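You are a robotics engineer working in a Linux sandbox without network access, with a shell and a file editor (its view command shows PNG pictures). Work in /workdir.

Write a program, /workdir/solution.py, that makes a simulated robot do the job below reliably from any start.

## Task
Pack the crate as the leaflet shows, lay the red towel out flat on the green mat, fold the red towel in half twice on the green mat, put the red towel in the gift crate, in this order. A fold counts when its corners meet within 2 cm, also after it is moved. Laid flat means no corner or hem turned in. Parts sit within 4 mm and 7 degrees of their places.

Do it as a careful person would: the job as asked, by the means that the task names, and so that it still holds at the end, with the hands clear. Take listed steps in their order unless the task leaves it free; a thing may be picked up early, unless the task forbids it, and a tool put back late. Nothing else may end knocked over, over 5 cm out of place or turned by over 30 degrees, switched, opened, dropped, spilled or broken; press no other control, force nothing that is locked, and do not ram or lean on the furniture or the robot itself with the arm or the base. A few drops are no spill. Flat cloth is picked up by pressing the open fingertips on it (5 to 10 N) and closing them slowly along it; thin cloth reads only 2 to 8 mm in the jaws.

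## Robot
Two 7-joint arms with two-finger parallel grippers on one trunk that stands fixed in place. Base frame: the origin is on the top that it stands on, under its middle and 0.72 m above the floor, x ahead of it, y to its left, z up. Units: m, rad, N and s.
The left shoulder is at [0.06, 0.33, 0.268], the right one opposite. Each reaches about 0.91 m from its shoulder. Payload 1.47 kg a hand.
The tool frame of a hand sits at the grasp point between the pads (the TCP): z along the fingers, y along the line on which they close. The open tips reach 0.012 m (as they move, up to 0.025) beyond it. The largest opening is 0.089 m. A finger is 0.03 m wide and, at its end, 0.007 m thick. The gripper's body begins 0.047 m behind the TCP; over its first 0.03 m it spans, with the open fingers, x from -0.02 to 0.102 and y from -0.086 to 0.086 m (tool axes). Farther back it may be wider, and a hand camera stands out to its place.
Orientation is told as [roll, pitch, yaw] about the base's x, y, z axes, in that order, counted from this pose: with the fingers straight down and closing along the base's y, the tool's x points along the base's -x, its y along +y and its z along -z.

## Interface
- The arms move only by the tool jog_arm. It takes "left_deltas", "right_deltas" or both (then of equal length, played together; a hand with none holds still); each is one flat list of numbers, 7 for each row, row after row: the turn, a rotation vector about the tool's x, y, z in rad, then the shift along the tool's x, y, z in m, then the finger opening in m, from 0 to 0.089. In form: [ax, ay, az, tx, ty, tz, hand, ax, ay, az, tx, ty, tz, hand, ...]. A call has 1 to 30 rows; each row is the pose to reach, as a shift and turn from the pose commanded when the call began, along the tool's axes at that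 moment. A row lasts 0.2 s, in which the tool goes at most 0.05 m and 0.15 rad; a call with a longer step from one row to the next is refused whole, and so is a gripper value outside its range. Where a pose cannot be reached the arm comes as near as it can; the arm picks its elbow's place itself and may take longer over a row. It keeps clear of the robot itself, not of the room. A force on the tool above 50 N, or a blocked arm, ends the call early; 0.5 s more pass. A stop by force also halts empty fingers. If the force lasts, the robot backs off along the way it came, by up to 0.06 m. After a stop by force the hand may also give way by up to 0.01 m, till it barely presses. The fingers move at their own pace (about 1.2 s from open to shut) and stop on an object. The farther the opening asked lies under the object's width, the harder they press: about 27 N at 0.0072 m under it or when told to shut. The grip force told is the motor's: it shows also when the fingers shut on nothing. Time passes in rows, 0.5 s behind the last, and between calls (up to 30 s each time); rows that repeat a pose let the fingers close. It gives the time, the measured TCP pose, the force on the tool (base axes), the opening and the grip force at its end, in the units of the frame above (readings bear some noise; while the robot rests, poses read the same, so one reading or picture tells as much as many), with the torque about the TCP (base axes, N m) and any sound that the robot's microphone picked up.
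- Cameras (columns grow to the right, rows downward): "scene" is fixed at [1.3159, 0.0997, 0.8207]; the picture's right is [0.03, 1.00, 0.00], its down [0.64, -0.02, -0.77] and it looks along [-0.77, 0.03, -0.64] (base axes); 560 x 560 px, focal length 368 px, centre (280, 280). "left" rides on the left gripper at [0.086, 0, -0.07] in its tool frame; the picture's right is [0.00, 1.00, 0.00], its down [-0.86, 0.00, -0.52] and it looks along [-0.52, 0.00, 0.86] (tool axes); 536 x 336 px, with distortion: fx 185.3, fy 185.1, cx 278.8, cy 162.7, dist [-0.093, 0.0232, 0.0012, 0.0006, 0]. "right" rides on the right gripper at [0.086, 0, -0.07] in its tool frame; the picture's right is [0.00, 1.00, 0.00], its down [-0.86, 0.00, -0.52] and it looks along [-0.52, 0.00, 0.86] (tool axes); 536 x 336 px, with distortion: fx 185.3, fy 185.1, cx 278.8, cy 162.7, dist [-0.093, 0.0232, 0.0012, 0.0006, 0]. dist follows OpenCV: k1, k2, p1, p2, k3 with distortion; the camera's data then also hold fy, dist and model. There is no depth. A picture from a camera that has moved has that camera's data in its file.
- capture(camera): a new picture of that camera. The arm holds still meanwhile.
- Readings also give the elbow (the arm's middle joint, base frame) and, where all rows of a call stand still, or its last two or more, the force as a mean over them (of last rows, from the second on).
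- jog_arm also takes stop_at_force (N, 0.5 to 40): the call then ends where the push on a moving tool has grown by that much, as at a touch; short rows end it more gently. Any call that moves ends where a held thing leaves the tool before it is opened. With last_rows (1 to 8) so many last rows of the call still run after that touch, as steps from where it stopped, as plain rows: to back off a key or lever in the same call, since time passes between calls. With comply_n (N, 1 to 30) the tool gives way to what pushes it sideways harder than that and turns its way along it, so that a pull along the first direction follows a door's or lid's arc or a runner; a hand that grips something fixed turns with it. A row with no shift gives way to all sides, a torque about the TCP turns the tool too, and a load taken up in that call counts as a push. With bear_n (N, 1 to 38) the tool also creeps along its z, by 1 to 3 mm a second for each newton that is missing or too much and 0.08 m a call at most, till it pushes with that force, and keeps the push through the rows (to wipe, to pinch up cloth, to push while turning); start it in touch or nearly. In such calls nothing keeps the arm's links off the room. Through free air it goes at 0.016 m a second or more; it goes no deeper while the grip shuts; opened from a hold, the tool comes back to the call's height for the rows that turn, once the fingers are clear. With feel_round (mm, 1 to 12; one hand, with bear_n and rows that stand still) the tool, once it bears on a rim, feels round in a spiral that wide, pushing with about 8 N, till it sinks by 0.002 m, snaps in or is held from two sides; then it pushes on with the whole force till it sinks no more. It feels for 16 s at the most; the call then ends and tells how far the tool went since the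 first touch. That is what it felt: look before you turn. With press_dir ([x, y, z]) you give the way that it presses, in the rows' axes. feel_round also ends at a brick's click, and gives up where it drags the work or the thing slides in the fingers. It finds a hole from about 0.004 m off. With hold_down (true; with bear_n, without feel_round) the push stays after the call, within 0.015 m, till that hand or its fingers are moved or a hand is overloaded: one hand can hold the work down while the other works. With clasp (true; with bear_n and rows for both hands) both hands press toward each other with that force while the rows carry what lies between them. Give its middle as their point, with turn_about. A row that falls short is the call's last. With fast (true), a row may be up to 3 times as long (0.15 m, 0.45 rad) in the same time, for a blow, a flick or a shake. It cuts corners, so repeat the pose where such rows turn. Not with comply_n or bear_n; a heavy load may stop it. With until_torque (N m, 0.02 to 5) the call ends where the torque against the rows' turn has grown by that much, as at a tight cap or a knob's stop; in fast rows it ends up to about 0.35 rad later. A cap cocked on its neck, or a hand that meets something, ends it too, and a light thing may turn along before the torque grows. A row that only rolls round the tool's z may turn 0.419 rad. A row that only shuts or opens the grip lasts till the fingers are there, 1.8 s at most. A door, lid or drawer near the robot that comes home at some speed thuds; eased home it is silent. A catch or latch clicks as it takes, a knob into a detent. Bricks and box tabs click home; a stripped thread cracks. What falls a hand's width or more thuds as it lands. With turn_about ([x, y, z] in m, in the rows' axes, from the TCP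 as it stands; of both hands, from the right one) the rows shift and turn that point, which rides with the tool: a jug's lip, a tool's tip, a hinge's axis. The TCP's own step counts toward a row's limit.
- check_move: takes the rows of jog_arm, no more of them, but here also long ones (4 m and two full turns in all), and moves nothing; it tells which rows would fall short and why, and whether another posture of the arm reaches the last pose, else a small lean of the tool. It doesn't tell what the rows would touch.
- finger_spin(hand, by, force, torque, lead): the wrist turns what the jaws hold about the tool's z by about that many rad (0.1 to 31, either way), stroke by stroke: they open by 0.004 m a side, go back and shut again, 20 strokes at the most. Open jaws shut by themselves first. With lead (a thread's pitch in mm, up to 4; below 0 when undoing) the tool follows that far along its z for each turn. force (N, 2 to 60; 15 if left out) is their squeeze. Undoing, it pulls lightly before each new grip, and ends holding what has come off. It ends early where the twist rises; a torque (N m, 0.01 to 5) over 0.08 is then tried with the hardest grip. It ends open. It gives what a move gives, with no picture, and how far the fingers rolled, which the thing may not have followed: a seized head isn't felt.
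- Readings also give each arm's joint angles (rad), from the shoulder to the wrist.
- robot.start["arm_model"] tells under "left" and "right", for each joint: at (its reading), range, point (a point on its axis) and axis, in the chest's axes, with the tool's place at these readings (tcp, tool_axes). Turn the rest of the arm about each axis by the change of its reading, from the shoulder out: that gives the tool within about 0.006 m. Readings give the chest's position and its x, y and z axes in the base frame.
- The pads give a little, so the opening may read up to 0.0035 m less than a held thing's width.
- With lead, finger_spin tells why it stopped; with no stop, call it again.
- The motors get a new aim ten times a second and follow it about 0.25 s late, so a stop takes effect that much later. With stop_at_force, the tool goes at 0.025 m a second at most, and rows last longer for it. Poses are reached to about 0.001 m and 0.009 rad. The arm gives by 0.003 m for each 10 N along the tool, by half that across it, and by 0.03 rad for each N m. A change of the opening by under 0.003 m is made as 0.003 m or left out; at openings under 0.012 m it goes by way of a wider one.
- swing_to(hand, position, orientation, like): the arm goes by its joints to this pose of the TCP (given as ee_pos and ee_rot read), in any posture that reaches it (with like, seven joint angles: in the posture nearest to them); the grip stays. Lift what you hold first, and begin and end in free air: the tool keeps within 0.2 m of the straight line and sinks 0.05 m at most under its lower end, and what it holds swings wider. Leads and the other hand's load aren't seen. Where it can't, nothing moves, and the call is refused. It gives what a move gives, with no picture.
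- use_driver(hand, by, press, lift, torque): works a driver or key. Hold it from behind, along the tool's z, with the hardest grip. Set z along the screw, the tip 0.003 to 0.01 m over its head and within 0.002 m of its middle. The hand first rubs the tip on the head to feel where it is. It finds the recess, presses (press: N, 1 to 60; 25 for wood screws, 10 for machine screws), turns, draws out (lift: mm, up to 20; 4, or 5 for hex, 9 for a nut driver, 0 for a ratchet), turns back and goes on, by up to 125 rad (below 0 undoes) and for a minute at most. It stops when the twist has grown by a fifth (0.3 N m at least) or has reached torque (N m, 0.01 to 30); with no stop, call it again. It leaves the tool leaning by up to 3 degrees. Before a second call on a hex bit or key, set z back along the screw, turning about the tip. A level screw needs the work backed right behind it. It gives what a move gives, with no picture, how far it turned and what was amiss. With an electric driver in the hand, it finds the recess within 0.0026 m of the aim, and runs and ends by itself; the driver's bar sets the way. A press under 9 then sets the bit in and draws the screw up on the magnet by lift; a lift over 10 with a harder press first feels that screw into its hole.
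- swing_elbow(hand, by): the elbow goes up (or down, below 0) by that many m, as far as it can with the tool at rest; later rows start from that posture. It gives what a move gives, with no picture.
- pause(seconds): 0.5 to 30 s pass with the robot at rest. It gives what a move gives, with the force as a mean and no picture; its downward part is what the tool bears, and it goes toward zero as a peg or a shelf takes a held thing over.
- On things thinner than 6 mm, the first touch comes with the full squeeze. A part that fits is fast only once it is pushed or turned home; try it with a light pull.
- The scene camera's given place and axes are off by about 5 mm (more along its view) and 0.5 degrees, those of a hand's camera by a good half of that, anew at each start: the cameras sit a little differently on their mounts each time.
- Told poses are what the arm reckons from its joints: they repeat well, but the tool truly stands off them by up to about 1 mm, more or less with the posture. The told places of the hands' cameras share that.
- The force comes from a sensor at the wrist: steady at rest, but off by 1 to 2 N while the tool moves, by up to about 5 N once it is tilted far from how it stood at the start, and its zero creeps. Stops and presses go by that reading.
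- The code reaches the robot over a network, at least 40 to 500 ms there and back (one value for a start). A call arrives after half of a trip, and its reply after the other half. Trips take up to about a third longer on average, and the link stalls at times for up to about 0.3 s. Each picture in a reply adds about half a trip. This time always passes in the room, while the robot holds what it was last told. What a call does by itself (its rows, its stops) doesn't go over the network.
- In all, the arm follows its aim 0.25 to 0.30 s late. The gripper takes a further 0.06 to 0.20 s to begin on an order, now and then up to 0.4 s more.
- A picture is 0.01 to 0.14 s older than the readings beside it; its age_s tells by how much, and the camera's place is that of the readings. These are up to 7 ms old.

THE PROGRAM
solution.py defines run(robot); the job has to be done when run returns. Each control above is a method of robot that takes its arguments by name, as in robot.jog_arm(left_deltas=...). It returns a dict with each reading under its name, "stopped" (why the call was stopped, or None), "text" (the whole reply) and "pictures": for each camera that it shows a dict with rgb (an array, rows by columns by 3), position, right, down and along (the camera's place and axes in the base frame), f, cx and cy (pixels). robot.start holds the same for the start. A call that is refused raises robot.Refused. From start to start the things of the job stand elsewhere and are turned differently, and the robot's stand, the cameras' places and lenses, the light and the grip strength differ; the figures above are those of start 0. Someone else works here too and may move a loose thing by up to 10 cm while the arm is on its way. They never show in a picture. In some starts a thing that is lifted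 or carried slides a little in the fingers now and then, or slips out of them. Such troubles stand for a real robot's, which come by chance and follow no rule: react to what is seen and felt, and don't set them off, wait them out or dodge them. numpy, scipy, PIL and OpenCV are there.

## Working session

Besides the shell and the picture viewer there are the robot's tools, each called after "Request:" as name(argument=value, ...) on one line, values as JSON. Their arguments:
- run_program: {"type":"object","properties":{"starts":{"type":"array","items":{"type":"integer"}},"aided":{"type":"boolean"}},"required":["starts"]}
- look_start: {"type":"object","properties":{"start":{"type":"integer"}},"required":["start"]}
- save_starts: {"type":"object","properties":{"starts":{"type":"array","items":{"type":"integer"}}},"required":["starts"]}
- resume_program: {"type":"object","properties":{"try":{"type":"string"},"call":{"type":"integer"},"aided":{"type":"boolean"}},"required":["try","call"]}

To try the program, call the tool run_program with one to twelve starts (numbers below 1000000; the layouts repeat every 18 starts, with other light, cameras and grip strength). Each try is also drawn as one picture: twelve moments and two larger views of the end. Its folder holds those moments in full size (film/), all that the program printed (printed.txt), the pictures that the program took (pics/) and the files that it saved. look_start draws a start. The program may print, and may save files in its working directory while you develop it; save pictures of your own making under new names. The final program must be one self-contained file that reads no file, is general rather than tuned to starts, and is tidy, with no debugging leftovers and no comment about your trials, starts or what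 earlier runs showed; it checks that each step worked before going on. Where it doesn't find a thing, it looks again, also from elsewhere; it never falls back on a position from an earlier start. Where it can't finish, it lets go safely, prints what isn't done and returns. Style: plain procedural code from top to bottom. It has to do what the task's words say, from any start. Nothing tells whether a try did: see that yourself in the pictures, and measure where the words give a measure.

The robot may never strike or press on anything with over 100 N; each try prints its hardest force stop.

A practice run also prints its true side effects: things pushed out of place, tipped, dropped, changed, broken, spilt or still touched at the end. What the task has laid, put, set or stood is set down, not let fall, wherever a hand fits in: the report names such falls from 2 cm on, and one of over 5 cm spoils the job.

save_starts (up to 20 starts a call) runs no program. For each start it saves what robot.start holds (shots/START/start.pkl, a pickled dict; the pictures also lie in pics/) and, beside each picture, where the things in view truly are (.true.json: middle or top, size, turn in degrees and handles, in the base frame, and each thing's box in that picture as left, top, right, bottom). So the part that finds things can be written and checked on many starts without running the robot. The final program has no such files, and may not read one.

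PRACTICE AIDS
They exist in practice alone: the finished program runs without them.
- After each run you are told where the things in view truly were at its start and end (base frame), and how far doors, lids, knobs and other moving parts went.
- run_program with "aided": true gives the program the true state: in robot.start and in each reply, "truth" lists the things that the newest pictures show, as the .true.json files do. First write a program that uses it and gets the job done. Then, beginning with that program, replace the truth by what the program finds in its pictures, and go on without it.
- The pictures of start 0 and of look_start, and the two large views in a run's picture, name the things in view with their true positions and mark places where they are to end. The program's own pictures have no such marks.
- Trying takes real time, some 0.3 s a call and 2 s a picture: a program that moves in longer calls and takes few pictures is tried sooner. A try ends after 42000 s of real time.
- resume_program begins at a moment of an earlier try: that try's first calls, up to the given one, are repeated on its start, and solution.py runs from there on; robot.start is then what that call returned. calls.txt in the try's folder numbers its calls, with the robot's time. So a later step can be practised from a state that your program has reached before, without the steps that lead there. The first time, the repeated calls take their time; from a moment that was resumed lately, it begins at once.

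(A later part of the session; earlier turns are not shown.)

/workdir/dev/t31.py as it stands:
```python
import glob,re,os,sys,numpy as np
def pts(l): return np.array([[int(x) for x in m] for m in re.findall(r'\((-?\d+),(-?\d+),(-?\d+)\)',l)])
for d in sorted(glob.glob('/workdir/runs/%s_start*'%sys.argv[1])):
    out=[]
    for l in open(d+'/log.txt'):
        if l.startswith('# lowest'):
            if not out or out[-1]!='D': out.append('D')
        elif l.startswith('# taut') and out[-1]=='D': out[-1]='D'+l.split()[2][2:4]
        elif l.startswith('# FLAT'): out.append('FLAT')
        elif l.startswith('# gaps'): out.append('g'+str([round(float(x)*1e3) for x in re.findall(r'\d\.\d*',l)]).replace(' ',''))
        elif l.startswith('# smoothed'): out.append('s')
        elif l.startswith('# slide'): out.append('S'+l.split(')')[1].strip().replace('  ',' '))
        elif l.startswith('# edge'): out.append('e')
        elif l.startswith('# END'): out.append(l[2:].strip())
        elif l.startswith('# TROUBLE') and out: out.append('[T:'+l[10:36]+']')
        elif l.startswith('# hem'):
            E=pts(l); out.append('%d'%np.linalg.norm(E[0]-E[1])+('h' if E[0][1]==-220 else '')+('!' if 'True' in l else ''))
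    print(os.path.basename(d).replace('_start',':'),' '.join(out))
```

Request:
run_program(starts=[2000,2001,2002,2003,2004,2005,2006,2007,2008,2009,2011,1105], aided=true)

```text
start 2000: the program ran to its end; ended at 545 s after 282 calls; force stops 0; side effects: none; picture: runs/151_start2000/film.png
truly, at the start (base frame, m): long divider middle [0.544, 0.056, 0.031], turned -135.0 degrees; short divider middle [0.47, 0.067, 0.031], turned -135.0 degrees; short divider middle [0.428, 0.11, 0.031], turned -135.0 degrees; greeting board middle [0.527, 0.166, 0.049], turned 135.0 degrees; tea tin middle [0.655, 0.223, 0.035], turned 138.0 degrees; candle tin middle [0.712, 0.157, 0.031], turned -137.0 degrees; cocoa tin middle [0.63, -0.013, 0.033], turned -48.0 degrees; red towel middle [0.321, 0.337, 0.024], its own corners [[0.337, 0.36, 0.01], [0.214, 0.341, 0.004], [0.396, 0.326, 0.04], [0.473, 0.302, 0.004]], 24% lying open; green mat top [0.29, 0.368, 0.003], turned 135.0 degrees; gift crate top [0.064, 0.686, 0.005], turned 135.0 degrees; gift crate leaflet middle [0.38, -0.133, 0.133], turned 132.0 degrees
truly, at the end (base frame, m): long divider middle [0.544, 0.056, 0.031], turned -135.0 degrees; short divider middle [0.47, 0.067, 0.031], turned -135.0 degrees; short divider middle [0.428, 0.11, 0.031], turned -135.0 degrees; greeting board middle [0.527, 0.166, 0.049], turned 135.0 degrees; tea tin middle [0.655, 0.223, 0.035], turned 138.0 degrees; candle tin middle [0.712, 0.157, 0.031], turned -137.0 degrees; cocoa tin middle [0.63, -0.013, 0.033], turned -48.0 degrees; red towel middle [0.063, 0.695, 0.009], its own corners [[0.177, 0.673, 0.012], [0.174, 0.678, 0.008], [0.173, 0.679, 0.006], [0.175, 0.678, 0.013]],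 26% lying open; green mat top [0.29, 0.368, 0.003], turned 135.0 degrees; gift crate top [0.063, 0.688, 0.005], turned 135.0 degrees; gift crate middle [0.031, 0.656, 0.021], turned 135.0 degrees; gift crate leaflet middle [0.38, -0.133, 0.133], turned 132.0 degrees

start 2001: the program ran to its end; ended at 760 s after 382 calls; force stops 0; side effects: none; picture: runs/151_start2001/film.png
truly, at the start (base frame, m): long divider middle [0.544, 0.056, 0.031], turned -135.0 degrees; short divider middle [0.47, 0.067, 0.031], turned -135.0 degrees; short divider middle [0.428, 0.11, 0.031], turned -135.0 degrees; greeting board middle [0.527, 0.166, 0.049], turned 135.0 degrees; tea tin middle [0.704, 0.18, 0.035], turned 71.0 degrees; candle tin middle [0.596, 0.281, 0.031], turned -21.0 degrees; cocoa tin middle [0.632, 0.0, 0.033], turned 160.0 degrees; red towel middle [0.345, 0.393, 0.025], its own corners [[0.369, 0.409, 0.005], [0.255, 0.412, 0.004], [0.386, 0.334, 0.051], [0.486, 0.324, 0.004]], 22% lying open; green mat top [0.29, 0.368, 0.003], turned 135.0 degrees; gift crate top [0.064, 0.686, 0.005], turned 135.0 degrees; gift crate leaflet middle [0.363, -0.118, 0.133], turned 138.0 degrees
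truly, at the end (base frame, m): long divider middle [0.544, 0.056, 0.031], turned -135.0 degrees; short divider middle [0.47, 0.067, 0.031], turned -135.0 degrees; short divider middle [0.428, 0.11, 0.031], turned -135.0 degrees; greeting board middle [0.527, 0.166, 0.049], turned 135.0 degrees; tea tin middle [0.704, 0.18, 0.035], turned 71.0 degrees; candle tin middle [0.596, 0.281, 0.031], turned -21.0 degrees; cocoa tin middle [0.632, 0.0, 0.033], turned 160.0 degrees; red towel middle [0.278, 0.338, 0.008], its own corners [[0.195, 0.11, 0.003], [0.434, 0.409, 0.004], [0.325, 0.378, 0.007], [0.388, 0.283, 0.019]], 52% lying open; green mat top [0.29, 0.368, 0.003], turned 135.0 degrees; gift crate top [0.064, 0.686, 0.005], turned 135.0 degrees; gift crate leaflet middle [0.363, -0.118, 0.133], turned 138.0 degrees
CRASH TimeoutError('practice time is up')

start 2002: the program ran to its end; ended at 731 s after 382 calls; force stops 0; side effects: none; picture: runs/151_start2002/film.png
truly, at the start (base frame, m): long divider middle [0.544, 0.056, 0.031], turned -135.0 degrees; short divider middle [0.47, 0.067, 0.031], turned -135.0 degrees; short divider middle [0.428, 0.11, 0.031], turned -135.0 degrees; greeting board middle [0.527, 0.166, 0.049], turned 135.0 degrees; tea tin middle [0.633, 0.214, 0.035], turned 68.0 degrees; candle tin middle [0.66, 0.045, 0.031], turned -8.0 degrees; cocoa tin middle [0.594, 0.297, 0.033], turned 142.0 degrees; red towel middle [0.341, 0.31, 0.024], its own corners [[0.371, 0.285, 0.006], [0.25, 0.334, 0.004], [0.396, 0.256, 0.041], [0.481, 0.24, 0.004]], 23% lying open; green mat top [0.29, 0.368, 0.003], turned 135.0 degrees; gift crate top [0.064, 0.686, 0.005], turned 135.0 degrees; gift crate leaflet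 middle [0.378, -0.112, 0.133], turned 135.0 degrees
truly, at the end (base frame, m): long divider middle [0.544, 0.056, 0.031], turned -135.0 degrees; short divider middle [0.47, 0.067, 0.031], turned -135.0 degrees; short divider middle [0.428, 0.11, 0.031], turned -135.0 degrees; greeting board middle [0.527, 0.166, 0.049], turned 135.0 degrees; tea tin middle [0.633, 0.214, 0.035], turned 68.0 degrees; candle tin middle [0.66, 0.045, 0.031], turned -8.0 degrees; cocoa tin middle [0.594, 0.297, 0.033], turned 142.0 degrees; red towel middle [0.056, 0.69, 0.009], its own corners [[0.167, 0.659, 0.008], [0.163, 0.664, 0.006], [0.164, 0.661, 0.007], [0.142, 0.681, 0.01]], 26% lying open; green mat top [0.29, 0.368, 0.003], turned 135.0 degrees; gift crate top [0.062, 0.688, 0.005], turned 135.0 degrees; gift crate middle [0.031, 0.656, 0.021], turned 135.0 degrees; gift crate leaflet middle [0.378, -0.112, 0.133], turned 135.0 degrees

start 2003: the program ran to its end; ended at 1031 s after 509 calls; force stops 0; side effects: gc towel is still touched; picture: runs/151_start2003/film.png
truly, at the start (base frame, m): long divider middle [0.544, 0.056, 0.031], turned -135.0 degrees; short divider middle [0.47, 0.067, 0.031], turned -135.0 degrees; short divider middle [0.428, 0.11, 0.031], turned -135.0 degrees; greeting board middle [0.527, 0.166, 0.049], turned 135.0 degrees; tea tin middle [0.586, -0.022, 0.035], turned -142.0 degrees; candle tin middle [0.58, 0.261, 0.031], turned -117.0 degrees; cocoa tin middle [0.718, 0.091, 0.033], turned 60.0 degrees; red towel middle [0.299, 0.305, 0.024], its own corners [[0.327, 0.315, 0.004], [0.226, 0.309, 0.004], [0.358, 0.266, 0.037], [0.448, 0.267, 0.004]], 23% lying open; green mat top [0.29, 0.368, 0.003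], turned 135.0 degrees; gift crate top [0.064, 0.686, 0.005], turned 135.0 degrees; gift crate leaflet middle [0.391, -0.132, 0.133], turned 136.0 degrees
truly, at the end (base frame, m): long divider middle [0.544, 0.056, 0.031], turned -135.0 degrees; short divider middle [0.47, 0.067, 0.031], turned -135.0 degrees; short divider middle [0.428, 0.11, 0.031], turned -135.0 degrees; greeting board middle [0.527, 0.166, 0.049], turned 135.0 degrees; tea tin middle [0.586, -0.022, 0.035], turned -142.0 degrees; candle tin middle [0.58, 0.261, 0.031], turned -117.0 degrees; cocoa tin middle [0.718, 0.091, 0.033], turned 60.0 degrees; red towel middle [0.427, 0.25, 0.634], its own corners [[0.422, 0.256, 0.885], [0.43, 0.309, 0.526], [0.381, 0.209, 0.435], [0.43, 0.299, 0.632]], 10% lying open; green mat top [0.29, 0.368, 0.003], turned 135.0 degrees; gift crate top [0.064, 0.686, 0.005], turned 135.0 degrees
CRASH TimeoutError('practice time is up')

start 2004: the program ran to its end; ended at 875 s after 360 calls; force stops 0; side effects: gc towel is still touched; picture: runs/151_start2004/film.png
truly, at the start (base frame, m): long divider middle [0.544, 0.056, 0.031], turned -135.0 degrees; short divider middle [0.47, 0.067, 0.031], turned -135.0 degrees; short divider middle [0.428, 0.11, 0.031], turned -135.0 degrees; greeting board middle [0.527, 0.166, 0.049], turned 135.0 degrees; tea tin middle [0.659, 0.205, 0.035], turned 63.0 degrees; candle tin middle [0.732, 0.087, 0.031], turned -92.0 degrees; cocoa tin middle [0.581, 0.294, 0.033], turned 139.0 degrees; red towel middle [0.275, 0.424, 0.024], its own corners [[0.296, 0.447, 0.008], [0.186, 0.438, 0.004], [0.331, 0.379, 0.041], [0.411, 0.383, 0.004]], 23% lying open; green mat top [0.29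, 0.368, 0.003], turned 135.0 degrees; gift crate top [0.064, 0.686, 0.005], turned 135.0 degrees; gift crate leaflet middle [0.354, -0.123, 0.133], turned 142.0 degrees
truly, at the end (base frame, m): long divider middle [0.544, 0.056, 0.031], turned -135.0 degrees; short divider middle [0.47, 0.067, 0.031], turned -135.0 degrees; short divider middle [0.428, 0.11, 0.031], turned -135.0 degrees; greeting board middle [0.527, 0.166, 0.049], turned 135.0 degrees; tea tin middle [0.659, 0.205, 0.035], turned 63.0 degrees; candle tin middle [0.732, 0.087, 0.031], turned -92.0 degrees; cocoa tin middle [0.581, 0.294, 0.033], turned 139.0 degrees; red towel middle [0.172, 0.582, 0.032], its own corners [[0.283, 0.563, 0.007], [0.276, 0.565, 0.006], [0.277, 0.567, 0.004], [0.279, 0.567, 0.017]], 24% lying open; green mat top [0.29, 0.368, 0.003], turned 135.0 degrees; gift crate top [0.064, 0.686, 0.005], turned 135.0 degrees; gift crate middle [0.032, 0.654, 0.021], turned 135.0 degrees; gift crate leaflet middle [0.354, -0.123, 0.133], turned 142.0 degrees
CRASH TimeoutError('practice time is up')

start 2005: the program ran to its end; ended at 776 s after 367 calls; force stops 0; side effects: gc towel is still touched; picture: runs/151_start2005/film.png
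truly, at the start (base frame, m): long divider middle [0.65, -0.345, 0.031], turned 180.0 degrees; short divider middle [0.58, -0.285, 0.031], turned -180.0 degrees; short divider middle [0.58, -0.225, 0.031], turned -180.0 degrees; greeting board middle [0.69, -0.255, 0.049], turned 90.0 degrees; tea tin middle [0.806, -0.333, 0.035], turned 111.0 degrees; candle tin middle [0.635, -0.418, 0.031], turned 14.0 degrees; cocoa tin middle [0.758, -0.226, 0.033], turned 87.0 degrees; red towel middle [0.648, 0.08, 0.027], its own corners [[0.683, 0.072, 0.004], [0.615, 0.154, 0.004], [0.63, 0.007, 0.049], [0.678, -0.069, 0.004]], 21% lying open; green mat top [0.665, 0.055, 0.003], turned 90.0 degrees; gift crate top [0.73, 0.44, 0.005], turned 90.0 degrees; square stamp middle [0.26, 0.47, 0.016], turned -78.0 degrees; gift crate leaflet middle [0.432, -0.325, 0.136], turned 89.0 degrees; gift crate middle [0.685, 0.44, 0.021], turned 90.0 degrees; oblong stamp middle [0.26, 0.55, 0.016], turned -20.0 degrees
truly, at the end (base frame, m): long divider middle [0.65, -0.345, 0.031], turned 180.0 degrees; short divider middle [0.58, -0.285, 0.031], turned -180.0 degrees; short divider middle [0.58, -0.225, 0.031], turned -180.0 degrees; greeting board middle [0.69, -0.255, 0.049], turned 90.0 degrees; tea tin middle [0.806, -0.333, 0.035], turned 111.0 degrees; candle tin middle [0.635, -0.418, 0.031], turned 14.0 degrees; cocoa tin middle [0.758, -0.226, 0.033], turned 87.0 degrees; red towel middle [0.56, 0.038, 0.01], its own corners [[0.642, 0.149, 0.011], [0.638, -0.146, 0.008], [0.593, -0.117, 0.008], [0.575, 0.216, 0.014]], 53% lying open; green mat top [0.665, 0.055, 0.003], turned 90.0 degrees; gift crate top [0.73, 0.44, 0.005], turned 90.0 degrees; gift crate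 leaflet middle [0.425, -0.33, 0.134], turned 94.0 degrees
Once more: the right hand cannot reach the towel
Once more: the right hand cannot reach the towel
CRASH TimeoutError('practice time is up')

start 2006: the program ran to its end; ended at 567 s after 313 calls; force stops 0; side effects: none; picture: runs/151_start2006/film.png
truly, at the start (base frame, m): long divider middle [0.544, 0.056, 0.031], turned -135.0 degrees; short divider middle [0.47, 0.067, 0.031], turned -135.0 degrees; short divider middle [0.428, 0.11, 0.031], turned -135.0 degrees; greeting board middle [0.527, 0.166, 0.049], turned 135.0 degrees; tea tin middle [0.624, 0.257, 0.035], turned -10.0 degrees; candle tin middle [0.757, 0.058, 0.031], turned -79.0 degrees; cocoa tin middle [0.55, -0.033, 0.033], turned 14.0 degrees; red towel middle [0.258, 0.347, 0.027], its own corners [[0.285, 0.37, 0.005], [0.183, 0.369, 0.004], [0.299, 0.282, 0.043], [0.373, 0.28, 0.004]], 21% lying open; green mat top [0.29, 0.368, 0.003], turned 135.0 degrees; gift crate top [0.064, 0.686, 0.005], turned 135.0 degrees; gift crate leaflet middle [0.374, -0.138, 0.133], turned 139.0 degrees
truly, at the end (base frame, m): long divider middle [0.544, 0.056, 0.031], turned -135.0 degrees; short divider middle [0.47, 0.067, 0.031], turned -135.0 degrees; short divider middle [0.428, 0.11, 0.031], turned -135.0 degrees; greeting board middle [0.527, 0.166, 0.049], turned 135.0 degrees; tea tin middle [0.624, 0.257, 0.035], turned -10.0 degrees; candle tin middle [0.757, 0.058, 0.031], turned -79.0 degrees; cocoa tin middle [0.55, -0.033, 0.033], turned 14.0 degrees; red towel middle [0.063, 0.695, 0.009], its own corners [[0.178, 0.677, 0.015], [0.172, 0.677, 0.008], [0.174, 0.678, 0.006], [0.174,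 0.678, 0.018]], 26% lying open; green mat top [0.29, 0.368, 0.003], turned 135.0 degrees; gift crate top [0.062, 0.688, 0.005], turned 135.0 degrees; gift crate middle [0.03, 0.656, 0.021], turned 135.0 degrees; gift crate leaflet middle [0.374, -0.138, 0.133], turned 139.0 degrees

start 2007: the program ran to its end; ended at 737 s after 333 calls; force stops 0; side effects: none; picture: runs/151_start2007/film.png
truly, at the start (base frame, m): long divider middle [0.544, 0.056, 0.031], turned -135.0 degrees; short divider middle [0.47, 0.067, 0.031], turned -135.0 degrees; short divider middle [0.428, 0.11, 0.031], turned -135.0 degrees; greeting board middle [0.527, 0.166, 0.049], turned 135.0 degrees; tea tin middle [0.614, 0.022, 0.035], turned -127.0 degrees; candle tin middle [0.75, 0.1, 0.031], turned 111.0 degrees; cocoa tin middle [0.626, 0.264, 0.033], turned -144.0 degrees; red towel middle [0.357, 0.331, 0.022], its own corners [[0.366, 0.36, 0.01], [0.264, 0.35, 0.004], [0.426, 0.299, 0.045], [0.482, 0.302, 0.004]], 24% lying open; green mat top [0.29, 0.368, 0.003], turned 135.0 degrees; gift crate top [0.064, 0.686, 0.005], turned 135.0 degrees; gift crate leaflet middle [0.344, -0.117, 0.133], turned 139.0 degrees
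truly, at the end (base frame, m): long divider middle [0.544, 0.056, 0.031], turned -135.0 degrees; short divider middle [0.47, 0.067, 0.031], turned -135.0 degrees; short divider middle [0.428, 0.11, 0.031], turned -135.0 degrees; greeting board middle [0.527, 0.166, 0.049], turned 135.0 degrees; tea tin middle [0.614, 0.022, 0.035], turned -127.0 degrees; candle tin middle [0.75, 0.1, 0.031], turned 111.0 degrees; cocoa tin middle [0.626, 0.264, 0.033], turned -144.0 degrees; red towel middle [0.058, 0.692, 0.009], its own corners [[0.17, 0.662, 0.018], [0.167, 0.67, 0.006], [0.171, 0.669, 0.009], [0.162, 0.659, 0.008]], 26% lying open; green mat top [0.29, 0.368, 0.003], turned 135.0 degrees; gift crate top [0.062, 0.688, 0.005], turned 135.0 degrees; gift crate middle [0.031, 0.656, 0.021], turned 135.0 degrees; gift crate leaflet middle [0.344, -0.117, 0.133], turned 139.0 degrees

start 2008: the program ran to its end; ended at 737 s after 394 calls; force stops 0; side effects: gc towel is still touched; picture: runs/151_start2008/film.png
truly, at the start (base frame, m): long divider middle [0.544, 0.056, 0.031], turned -135.0 degrees; short divider middle [0.47, 0.067, 0.031], turned -135.0 degrees; short divider middle [0.428, 0.11, 0.031], turned -135.0 degrees; greeting board middle [0.527, 0.166, 0.049], turned 135.0 degrees; tea tin middle [0.698, 0.023, 0.035], turned -17.0 degrees; candle tin middle [0.696, 0.172, 0.031], turned -133.0 degrees; cocoa tin middle [0.628, 0.218, 0.033], turned 141.0 degrees; red towel middle [0.251, 0.411, 0.026], its own corners [[0.287, 0.428, 0.011], [0.181, 0.509, 0.004], [0.306, 0.351, 0.048], [0.359, 0.316, 0.004]], 22% lying open; green mat top [0.29, 0.368, 0.003], turned 135.0 degrees; gift crate top [0.064,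 0.686, 0.005], turned 135.0 degrees; gift crate leaflet middle [0.331, -0.102, 0.133], turned 136.0 degrees
truly, at the end (base frame, m): long divider middle [0.544, 0.056, 0.031], turned -135.0 degrees; short divider middle [0.47, 0.067, 0.031], turned -135.0 degrees; short divider middle [0.428, 0.11, 0.031], turned -135.0 degrees; greeting board middle [0.527, 0.166, 0.049], turned 135.0 degrees; tea tin middle [0.698, 0.023, 0.035], turned -17.0 degrees; candle tin middle [0.696, 0.172, 0.031], turned -133.0 degrees; cocoa tin middle [0.628, 0.218, 0.033], turned 141.0 degrees; red towel middle [0.414, 0.263, 0.63], its own corners [[0.399, 0.163, 0.636], [0.377, 0.323, 0.419], [0.435, 0.167, 0.503], [0.416, 0.259, 0.884]], 15% lying open; green mat top [0.29, 0.368, 0.003], turned 135.0 degrees; gift crate top [0.064, 0.686, 0.005], turned 135.0 degrees
Once more: the left hand did not get hold of the towel
CRASH TimeoutError('practice time is up')

start 2009: the program ran to its end; ended at 928 s after 508 calls; force stops 0; side effects: gc towel is still touched; picture: runs/151_start2009/film.png
truly, at the start (base frame, m): long divider middle [0.544, 0.057, 0.031], turned -135.0 degrees; short divider middle [0.47, 0.067, 0.031], turned -135.0 degrees; short divider middle [0.428, 0.11, 0.031], turned -135.0 degrees; greeting board middle [0.527, 0.166, 0.049], turned 135.0 degrees; tea tin middle [0.659, 0.031, 0.035], turned 150.0 degrees; candle tin middle [0.73, 0.131, 0.031], turned -124.0 degrees; cocoa tin middle [0.61, 0.228, 0.033], turned -100.0 degrees; red towel middle [0.32, 0.317, 0.025], its own corners [[0.353, 0.324, 0.004], [0.224, 0.372, 0.004], [0.358, 0.242, 0.044], [0.442, 0.239, 0.004]], 21% lying open; green mat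 top [0.29, 0.368, 0.003], turned 135.0 degrees; gift crate top [0.064, 0.686, 0.005], turned 135.0 degrees; gift crate leaflet middle [0.384, -0.144, 0.133], turned 136.0 degrees
truly, at the end (base frame, m): long divider middle [0.544, 0.057, 0.031], turned -135.0 degrees; short divider middle [0.47, 0.067, 0.031], turned -135.0 degrees; short divider middle [0.428, 0.11, 0.031], turned -135.0 degrees; greeting board middle [0.527, 0.166, 0.049], turned 135.0 degrees; tea tin middle [0.659, 0.031, 0.035], turned 150.0 degrees; candle tin middle [0.73, 0.131, 0.031], turned -124.0 degrees; cocoa tin middle [0.61, 0.228, 0.033], turned -100.0 degrees; red towel middle [0.229, 0.362, 0.009], its own corners [[0.208, 0.573, 0.018], [0.397, 0.24, 0.016], [0.283, 0.188, 0.027], [0.175, 0.512, 0.008]], 62% lying open; green mat top [0.29, 0.368, 0.003], turned 135.0 degrees; gift crate top [0.064, 0.686, 0.005], turned 135.0 degrees; gift crate middle [0.032, 0.654, 0.021], turned 135.0 degrees; gift crate leaflet middle [0.384, -0.144, 0.133], turned 136.0 degrees
CRASH TimeoutError('practice time is up')

start 2011: the program ran to its end; ended at 536 s after 283 calls; force stops 0; side effects: none; picture: runs/151_start2011/film.png
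truly, at the start (base frame, m): long divider middle [0.544, 0.056, 0.031], turned -135.0 degrees; short divider middle [0.47, 0.067, 0.031], turned -135.0 degrees; short divider middle [0.428, 0.11, 0.031], turned -135.0 degrees; greeting board middle [0.527, 0.166, 0.049], turned 135.0 degrees; tea tin middle [0.661, 0.059, 0.035], turned -73.0 degrees; candle tin middle [0.694, 0.203, 0.031], turned -126.0 degrees; cocoa tin middle [0.61, 0.27, 0.033], turned -108.0 degrees; red towel middle [0.269, 0.386, 0.025], its own corners [[0.279, 0.375, 0.004], [0.181, 0.463, 0.009], [0.311, 0.311, 0.047], [0.346, 0.314, 0.004]], 20% lying open; green mat top [0.29, 0.368, 0.003], turned 135.0 degrees; gift crate top [0.064, 0.686, 0.005], turned 135.0 degrees; gift crate leaflet middle [0.409, -0.148, 0.133], turned 136.0 degrees
truly, at the end (base frame, m): long divider middle [0.544, 0.056, 0.031], turned -135.0 degrees; short divider middle [0.47, 0.067, 0.031], turned -135.0 degrees; short divider middle [0.428, 0.11, 0.031], turned -135.0 degrees; greeting board middle [0.527, 0.166, 0.049], turned 135.0 degrees; tea tin middle [0.661, 0.059, 0.035], turned -73.0 degrees; candle tin middle [0.694, 0.203, 0.031], turned -126.0 degrees; cocoa tin middle [0.61, 0.27, 0.033], turned -108.0 degrees; red towel middle [0.062, 0.697, 0.009], its own corners [[0.174, 0.685, 0.01], [0.173, 0.683, 0.017], [0.175, 0.68, 0.012], [0.174, 0.682, 0.01]], 26% lying open; green mat top [0.29, 0.368, 0.003], turned 135.0 degrees; gift crate top [0.061, 0.69, 0.005], turned 135.0 degrees; gift crate leaflet middle [0.409, -0.148, 0.133], turned 136.0 degrees; gift crate middle [0.03, 0.658, 0.021], turned 135.0 degrees

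start 1105: the program ran to its end; ended at 443 s after 226 calls; force stops 0; side effects: none; picture: runs/151_start1105/film.png
truly, at the start (base frame, m): long divider middle [0.65, -0.345, 0.031], turned 180.0 degrees; short divider middle [0.58, -0.285, 0.031], turned 180.0 degrees; short divider middle [0.58, -0.225, 0.031], turned 180.0 degrees; greeting board middle [0.69, -0.255, 0.049], turned 90.0 degrees; tea tin middle [0.806, -0.333, 0.035], turned 111.0 degrees; candle tin middle [0.635, -0.418, 0.031], turned 14.0 degrees; cocoa tin middle [0.758, -0.226, 0.033], turned 87.0 degrees; red towel middle [0.648, 0.08, 0.027], its own corners [[0.683, 0.072, 0.004], [0.615, 0.154, 0.004], [0.63, 0.007, 0.049], [0.678, -0.069, 0.004]], 21% lying open; green mat top [0.665, 0.055, 0.003], turned 90.0 degrees; gift crate top [0.73, 0.44, 0.005], turned 90.0 degrees; gift crate leaflet middle [0.432, -0.325, 0.136], turned 89.0 degrees; square stamp middle [0.26, 0.47, 0.016], turned -78.0 degrees
truly, at the end (base frame, m): long divider middle [0.65, -0.345, 0.031], turned 180.0 degrees; short divider middle [0.58, -0.285, 0.031], turned 180.0 degrees; short divider middle [0.58, -0.225, 0.031], turned 180.0 degrees; greeting board middle [0.69, -0.255, 0.049], turned 90.0 degrees; tea tin middle [0.806, -0.333, 0.035], turned 111.0 degrees; candle tin middle [0.635, -0.418, 0.031], turned 14.0 degrees; cocoa tin middle [0.758, -0.226, 0.033], turned 87.0 degrees; red towel middle [0.734, 0.447, 0.009], its own corners [[0.796, 0.348, 0.014], [0.803, 0.359, 0.008], [0.803, 0.358, 0.006], [0.798, 0.355, 0.015]], 27% lying open; green mat top [0.665, 0.055, 0.003], turned 90.0 degrees; gift crate top [0.731, 0.443, 0.005], turned 90.0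 degrees; gift crate leaflet middle [0.429, -0.327, 0.136], turned 90.0 degrees; round stamp middle [0.26, 0.63, 0.016], turned -90.0 degrees; folded blue t-shirt middle [0.083, 0.553, 0.031], turned -89.0 degrees; oblong stamp middle [0.26, 0.55, 0.016], turned -20.0 degrees; folded blue t-shirt middle [0.094, 0.546, 0.01], turned -91.0 degrees
```

```bash
cd /workdir; sed -i "s/out.append('g'+str(\[round(float(x)\*1e3) for x in re.findall(r'\\\\d\\\\.\\\\d\*',l)\]).replace(' ',''))/out.append('g'+re.sub(r' +',',',re.sub(r'\\\\[ +','[',l[7:].strip())))/; s/elif l.startswith('# smoothed'): out.append('s')/elif l.startswith('# smoothed'): out.append('s')\n        elif l.startswith('# drawn'): out.append('d')\n        elif l.startswith('# pat'): out.append('p')/" dev/t31.py; python dev/t31.py 151; echo; python dev/t20.py 151 2>&1 | cut -c1-400
```

```text
151:1105 D39 394 392! g[5,7,0,10],[3,3,-4,-22] FLAT p e S[-0.002 -0.006] 0.95 p S[ 0.  -0.002] 0.93 END 26 min 07:18
151:2000 D40 336h 391! g[8,5,0,-8],[4,1,-3,-25] FLAT p e S[0.002 0.  ] 0.95 p S[0.002 0.  ] 0.93 END 29 min 07:21
151:2001 D40 339 357 D43 D34 387h D32 END 45 min 07:37
151:2002 D41 365 347 382 392! g[12,9,2,-7],[4,5,2,-28] s s g[7,4,1,5],[4,3,1,-29] FLAT p e S[0.002 0.  ] 0.91 p S[0.006 0.012] 0.92 END 40 min 07:32
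151:2003 D41 366h 392! g[11,3,25,-12],[2,2,-1,-22] s g[10,3,32,-23],[3,2,-1,-21] d g[7,2,37,-36],[3,2,-1,-20] s g[8,3,36,-36],[4,3,-1,-20] d g[6,2,36,-37],[4,3,-1,-20] D38 387h 390! g[14,3,2,10],[1,11,1,-2] s s g[14,2,1,11],[3,15,1,10] s s g[12,4,-1,11],[4,20,-8,19] s d g[14,1,-2,12],[4,13,-2,0] d s g[12,3,1,4],[3,8,11,17] D END 45 min 07:37
151:2004 D40 340h 363 364 393! g[5,3,20,-9],[4,2,-2,-20] d g[5,5,5,-8],[4,1,-2,-20] FLAT p e END 45 min 07:37
151:2005 D44 387 404! 393! [T:the right hand cannot reac] 394! [T:the right hand cannot reac] D38 388 391 382 369 END 45 min 07:37
151:2006 D41 364h 390! g[3,2,34,-16],[1,5,32,-22] s s g[5,5,3,-16],[3,5,-1,-22] FLAT p e S[ 0.002 -0.002] 0.94 p S[0.002 0.  ] 0.94 END 32 min 07:24
151:2007 D38 368h 377 392! g[4,12,18,0],[3,3,-1,-26] d g[5,10,5,1],[8,3,-2,-25] FLAT p e S[ 0.004 -0.002] 0.9 p S[ 0.004 -0.002] 0.9 END 40 min 07:33
151:2008 D30 369h 402! 368 D32 D45 362 [T:the left hand did not get ] D END 45 min 07:37
151:2009 D42 382h 337 D45 389h 388! g[3,3,13,-19],[11,3,1,-23] d s g[5,6,7,-15],[14,3,-2,-38] s g[8,3,4,-16],[14,4,-3,-56] s g[8,4,5,-18],[15,4,-4,-76] s g[9,2,1,-21],[13,6,-4,-98] D43 335 393! END 45 min 07:37
151:2011 D36 337 391! g[3,4,-4,-7],[5,2,5,-29] FLAT p e S[-0.002 -0.004] 0.94 p S[-0.002 -0.006] 0.95 END 29 min 07:21

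151:1105 D 394U. 392.O! FLAT
151:2000 D 336.U 391.O! FLAT
151:2001 D 339.O 357.O D 387h. D
151:2002 D 365.O 347.U 382.O 392.O! s s FLAT
151:2003 D 366h. 392.O! s s D 387h. 390..! s s s s s s D
151:2004 D 340hU 363.. 364.. 393..! FLAT
151:2005 D 387.U 404UU! 393..! [T:the right hand cannot ] 394..! [T:the right hand cannot ] D 388O. 391OU 382.U 369.U
151:2006 D 364h. 390..! s s FLAT
151:2007 D 368h. 377.O 392..! FLAT
151:2008 D 369hO 402.O! 368OU D 362.O [T:the left hand did not ] D
151:2009 D 382h. 337.. D 389h. 388..! s s s s D 335.U 393..!
151:2011 D 337.U 391..! FLAT
```

```bash
cd /workdir && for d in runs/151_*; do echo == $d; grep -h "^# FOLD\|^# FLAT\|^# pat\|^# slide\|^# drawn\|^# smoothed\|^# TROUBLE" $d/log.txt | cut -c1-170; done
```

```text
== runs/151_start1105
# FLAT ('(162,181,-2) (-224,145,14) (-207,-126,4) (188,-91,3)', 1.0, 0.017)
# FOLD (-127,17,0) [ 0.0023 -0.0002] 0.996 ('(-222,75,1) (2,-2,3) (-15,-10,5) (-4,-2,9)', 19, 0.028)
# pat (-220,64,0) 0.0029 [-1.7  0.5  0.2]
# FOLD (-127,17,0) [ 0.0014 -0.0003] 0.996 ('(-222,75,1) (2,-2,3) (-15,-10,5) (-4,-3,7)', 19, 0.028)
# FOLD (396,66,0) [ 0.0046 -0.0014] 0.997 ('(303,136,3) (1,0,5) (-9,-7,13) (-3,-5,14)', 15, 0.028)
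# slide (292,128,8) [-0.002 -0.006] 0.95
# pat (307,122,0) 0.0067 [-1.2  0.8  1.5]
# FOLD (395,65,0) [ 0.0034 -0.0014] 1.001 ('(303,136,3) (1,0,5) (-10,-7,11) (-3,-5,12)', 15, 0.028)
# slide (292,126,8) [ 0.    -0.002] 0.93
== runs/151_start2000
# FLAT ('(178,165,1) (-218,150,1) (-203,-126,10) (181,-109,5)', 1.0, 0.02)
# FOLD (-127,14,0) [0.0007 0.0009] 0.988 ('(-219,74,1) (-1,-1,2) (-12,-2,7) (-5,2,7)', 14, 0.024)
# pat (-216,67,0) 0.0042 [0.1 0.6 0.8]
# FOLD (-126,14,0) [0.0007 0.0011] 0.995 ('(-219,74,1) (-1,-1,2) (-12,-2,7) (-6,2,7)', 14, 0.024)
# FOLD (396,68,0) [ 0.0039 -0.0024] 1.0 ('(303,136,3) (-1,0,5) (-7,-1,10) (-2,1,10)', 10, 0.022)
# slide (297,133,8) [0.002 0.   ] 0.95
# pat (309,125,0) 0.0066 [ 0.5 -0.1  0.9]
# FOLD (396,68,0) [ 0.0035 -0.0022] 0.999 ('(303,136,3) (-1,0,5) (-7,-1,9) (-2,1,10)', 9, 0.022)
# slide (297,133,8) [0.002 0.   ] 0.93
== runs/151_start2001
== runs/151_start2002
# smoothed left (180,-106,0) 0.045 ('(189,-100,1) (-199,-122,17) (-221,144,1) (164,155,10)', 0.96, 0.02)
# smoothed left (159,166,0) 0.045 ('(189,-99,1) (-199,-122,17) (-221,144,1) (169,173,6)', 0.98, 0.02)
# FLAT ('(195,-96,1) (-199,-121,17) (-221,144,1) (169,173,11)', 0.99, 0.02)
# FOLD (-126,17,0) [ 0.0022 -0.0013] 0.991 ('(-216,77,1) (-4,-6,2) (25,-4,6) (-9,-2,1)', 34, 0.026)
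# pat (-216,69,0) 0.0032 [-0.3 -0.4  2.3]
# FOLD (-126,16,0) [ 0.0012 -0.0009] 0.994 ('(-216,77,1) (-4,-4,2) (25,-4,7) (-10,-1,1)', 36, 0.025)
# FOLD (396,60,0) [ 0.005 -0.001] 0.996 ('(300,117,3) (-3,-1,8) (26,-2,8) (-6,-2,9)', 33, 0.031)
# slide (297,118,8) [0.002 0.   ] 0.91
# pat (303,109,0) 0.006 [-0.2 -1.1  2.4]
# FOLD (396,60,0) [ 0.0048 -0.0017] 0.997 ('(300,117,3) (-3,-1,4) (27,-3,7) (-6,-1,5)', 33, 0.029)
# slide (294,106,8) [0.006 0.012] 0.92
== runs/151_start2003
# smoothed left (181,-112,0) 0.068 ('(196,148,1) (-203,153,1) (-201,-124,6) (186,-98,1)', 0.96, 0.02)
# drawn left (174,-82,0) (174,-100,0) ('(202,136,1) (-196,154,1) (-202,-124,6) (187,-101,1)', 0.95, 0.02)
# smoothed left (176,-108,0) 0.089 ('(202,136,1) (-196,154,1) (-202,-124,6) (187,-104,1)', 0.95, 0.02)
# drawn left (173,-89,0) (172,-100,0) ('(202,136,1) (-196,154,1) (-202,-124,6) (187,-104,1)', 0.95, 0.02)
# smoothed left (188,-90,0) 0.045 ('(-198,-106,5) (176,-78,4) (184,173,18) (-203,156,1)', 0.99, 0.021)
# smoothed left (-200,171,0) 0.045 ('(-208,-93,1) (176,-80,8) (184,176,17) (-197,167,0)', 1.0, 0.02)
# smoothed left (183,-91,0) 0.045 ('(-208,-93,1) (174,-79,5) (184,176,17) (-196,168,1)', 1.0, 0.02)
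# smoothed left (-204,183,0) 0.045 ('(-208,-93,1) (176,-80,9) (184,176,17) (-196,168,0)', 1.0, 0.02)
# smoothed left (182,-92,0) 0.045 ('(-208,-93,1) (175,-79,5) (184,176,17) (-196,168,1)', 1.0, 0.02)
# drawn right (-188,-79,0) (-188,-105,0) ('(-209,-105,1) (175,-80,8) (183,179,15) (-196,158,1)', 1.0, 0.018)
# drawn left (170,-80,0) (171,-99,0) ('(-205,-104,1) (180,-97,8) (186,168,15) (-196,158,1)', 0.99, 0.018)
# smoothed left (-206,173,0) 0.045 ('(-231,-73,1) (155,-87,10) (178,170,16) (-203,185,-2)', 1.0, 0.019)
== runs/151_start2004
# drawn left (171,-79,0) (172,-100,0) ('(183,163,3) (-209,152,11) (-203,-121,11) (188,-105,8)', 0.99, 0.014)
# FLAT ('(183,163,3) (-209,152,11) (-203,-121,11) (188,-105,7)', 0.99, 0.014)
# FOLD (-123,16,0) [0.0015 0.0017] 0.998 ('(-221,75,1) (-1,-4,4) (-8,-1,5) (-3,0,16)', 15, 0.023)
# pat (-214,68,0) 0.0043 [ 0.1 -0.5  1.4]
# FOLD (-123,16,0) [ 0.0016 -0.0002] 0.999 ('(-221,75,1) (-1,-4,4) (-8,-1,5) (-3,0,15)', 14, 0.023)
== runs/151_start2005
# TROUBLE the right hand cannot reach the towel ('(-197,-67,15) (156,16,7) (204,63,11) (-185,112,1)', 0.69, 0.031)
# TROUBLE the right hand cannot reach the towel ('(-195,-68,14) (154,24,4) (200,67,11) (-185,111,1)', 0.68, 0.031)
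== runs/151_start2006
# smoothed left (186,-116,0) 0.083 ('(187,159,1) (-209,147,1) (-204,-125,7) (190,-83,2)', 0.99, 0.021)
# smoothed right (-197,-124,0) 0.079 ('(187,159,1) (-209,147,1) (-204,-126,1) (191,-110,16)', 1.0, 0.019)
# FLAT ('(187,159,1) (-209,147,1) (-204,-125,6) (191,-110,16)', 1.0, 0.019)
# FOLD (-124,16,0) [ 0.0009 -0.0005] 0.991 ('(-220,76,1) (1,-3,3) (-7,1,9) (-3,0,13)', 12, 0.022)
# pat (-214,68,0) 0.0045 [0.2 0.7 1.5]
# FOLD (-125,16,0) [0.0017 0.0005] 0.996 ('(-220,76,1) (1,-3,3) (-7,1,9) (-3,0,14)', 13, 0.022)
# FOLD (395,68,0) [ 0.0019 -0.0023] 0.999 ('(302,136,3) (1,-2,5) (-4,2,12) (0,0,15)', 12, 0.026)
# slide (299,137,8) [ 0.002 -0.002] 0.94
# pat (310,127,0) 0.0066 [0.4 0.4 1.9]
# FOLD (395,68,0) [ 0.0017 -0.002 ] 0.999 ('(302,136,3) (1,-2,5) (-4,2,12) (0,0,15)', 12, 0.026)
# slide (297,135,8) [0.002 0.   ] 0.94
== runs/151_start2007
# drawn left (172,-68,0) (176,-93,0) ('(193,-96,2) (-198,-121,15) (-230,147,1) (143,165,14)', 0.98, 0.02)
# FLAT ('(191,-95,3) (-198,-121,15) (-230,147,1) (143,165,14)', 0.99, 0.02)
# FOLD (-127,14,0) [ 0.0005 -0.0012] 0.993 ('(-214,75,1) (-8,-1,3) (-8,-23,1) (-18,-3,9)', 25, 0.022)
# pat (-217,66,0) 0.0037 [-0.1  0.8  1.8]
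# FOLD (-127,14,0) [ 0.0008 -0.0019] 0.995 ('(-214,75,1) (-8,-1,3) (-9,-23,2) (-18,-2,7)', 25, 0.022)
# FOLD (396,62,0) [ 0.0024 -0.001 ] 1.0 ('(301,125,3) (-4,2,6) (-5,-12,5) (-8,-4,15)', 15, 0.025)
# slide (291,121,8) [ 0.004 -0.002] 0.9
# pat (306,114,0) 0.0068 [0.5 0.6 1.4]
# FOLD (396,62,0) [ 0.0024 -0.0007] 0.998 ('(301,125,3) (-4,2,6) (-4,-11,5) (-8,-4,15)', 15, 0.025)
# slide (291,122,8) [ 0.004 -0.002] 0.9
== runs/151_start2008
# TROUBLE the left hand did not get hold of the towel ('(121,114,1) (-128,-64,20) (-154,-237,2) (-142,101,3)', 0.5, 0.041)
== runs/151_start2009
# drawn left (149,139,0) (149,152,0) ('(186,-108,1) (-190,-123,5) (-217,150,10) (176,156,2)', 0.95, 0.02)
# smoothed right (-194,-123,0) 0.045 ('(186,-108,3) (-190,-128,0) (-223,134,9) (173,156,1)', 0.98, 0.016)
# smoothed right (-196,-141,0) 0.045 ('(185,-110,3) (-192,-145,0) (-232,116,11) (161,157,1)', 0.99, 0.014)
# smoothed right (-198,-160,0) 0.045 ('(185,-110,3) (-194,-163,0) (-243,96,10) (147,155,1)', 1.0, 0.013)
# smoothed right (-198,-179,0) 0.045 ('(183,-113,3) (-193,-181,-2) (-254,75,9) (131,153,1)', 1.0, 0.012)
== runs/151_start2011
# FLAT ('(-204,-123,14) (186,-109,11) (175,163,1) (-206,143,6)', 0.98, 0.021)
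# FOLD (-122,17,0) [ 0.0021 -0.001 ] 0.996 ('(-222,74,2) (-3,-7,4) (-6,-6,5) (0,0,13)', 12, 0.02)
# pat (-214,66,0) 0.0046 [-1.  -0.7  1.9]
# FOLD (-122,17,0) [ 0.0025 -0.0009] 0.999 ('(-222,74,2) (-2,-6,4) (-5,-5,6) (0,0,13)', 11, 0.019)
# FOLD (398,68,0) [ 0.0018 -0.0015] 1.0 ('(307,141,7) (-2,-2,8) (-4,-3,9) (-1,-2,15)', 8, 0.022)
# slide (304,137,8) [-0.002 -0.004] 0.94
# pat (314,129,0) 0.0066 [-0.9 -1.1  1.6]
# FOLD (398,68,0) [ 0.0019 -0.0017] 0.998 ('(307,141,7) (-2,-2,7) (-4,-3,9) (-1,-2,14)', 7, 0.022)
# slide (304,140,8) [-0.002 -0.006] 0.95
```

```bash
cd /workdir/dev && cat t6.py && python t6.py 151_start2001 151_start2008 151_start2005 2>&1 | tail -3; cp ../viz/a.png ../viz/b.png; python t6.py 151_start2002 151_start2004 151_start2009 151_start2007 2>&1 | tail -3
```

```text
from off import *
rows=[]
for run in sys.argv[1:]:
    N=noted(run,r'^# map',1); ims=[]; last=None
    for l,call,fs in N:
        C=np.array([[int(x) for x in m] for m in re.findall(r'\((-?\d+),(-?\d+),(-?\d+)\)',l)])
        if last is not None and call-last<=4: last=call; continue
        last=call
        p=load(fs[-1]); hu,hv=0.27,0.24; u=np.linspace(hu,-hu,260); v=np.linspace(hv,-hv,231)
        P=on_mat(0,0,0.002)+u[None,:,None]*way(1,0)+v[:,None,None]*way(0,1); uv=project(p,P).astype(np.float32)
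        im=cv2.remap(cv2.imread(fs[-1]),uv[...,0],uv[...,1],cv2.INTER_CUBIC)
        for c in C: cv2.circle(im,(int((hu-c[0]/1e3)/2/hu*260),int((hv-c[1]/1e3)/2/hv*231)),3,(255,0,0),-1)
        cv2.putText(im,f'{run[-4:]} {call}',(3,14),0,0.5,(0,0,0),2); ims.append(im)
    ims+=[ims[0]*0]*(-len(ims)%6)
    rows+=[np.hstack(ims[i:i+6]) for i in range(0,len(ims),6)]
cv2.imwrite('/workdir/viz/a.png',np.vstack(rows))
```

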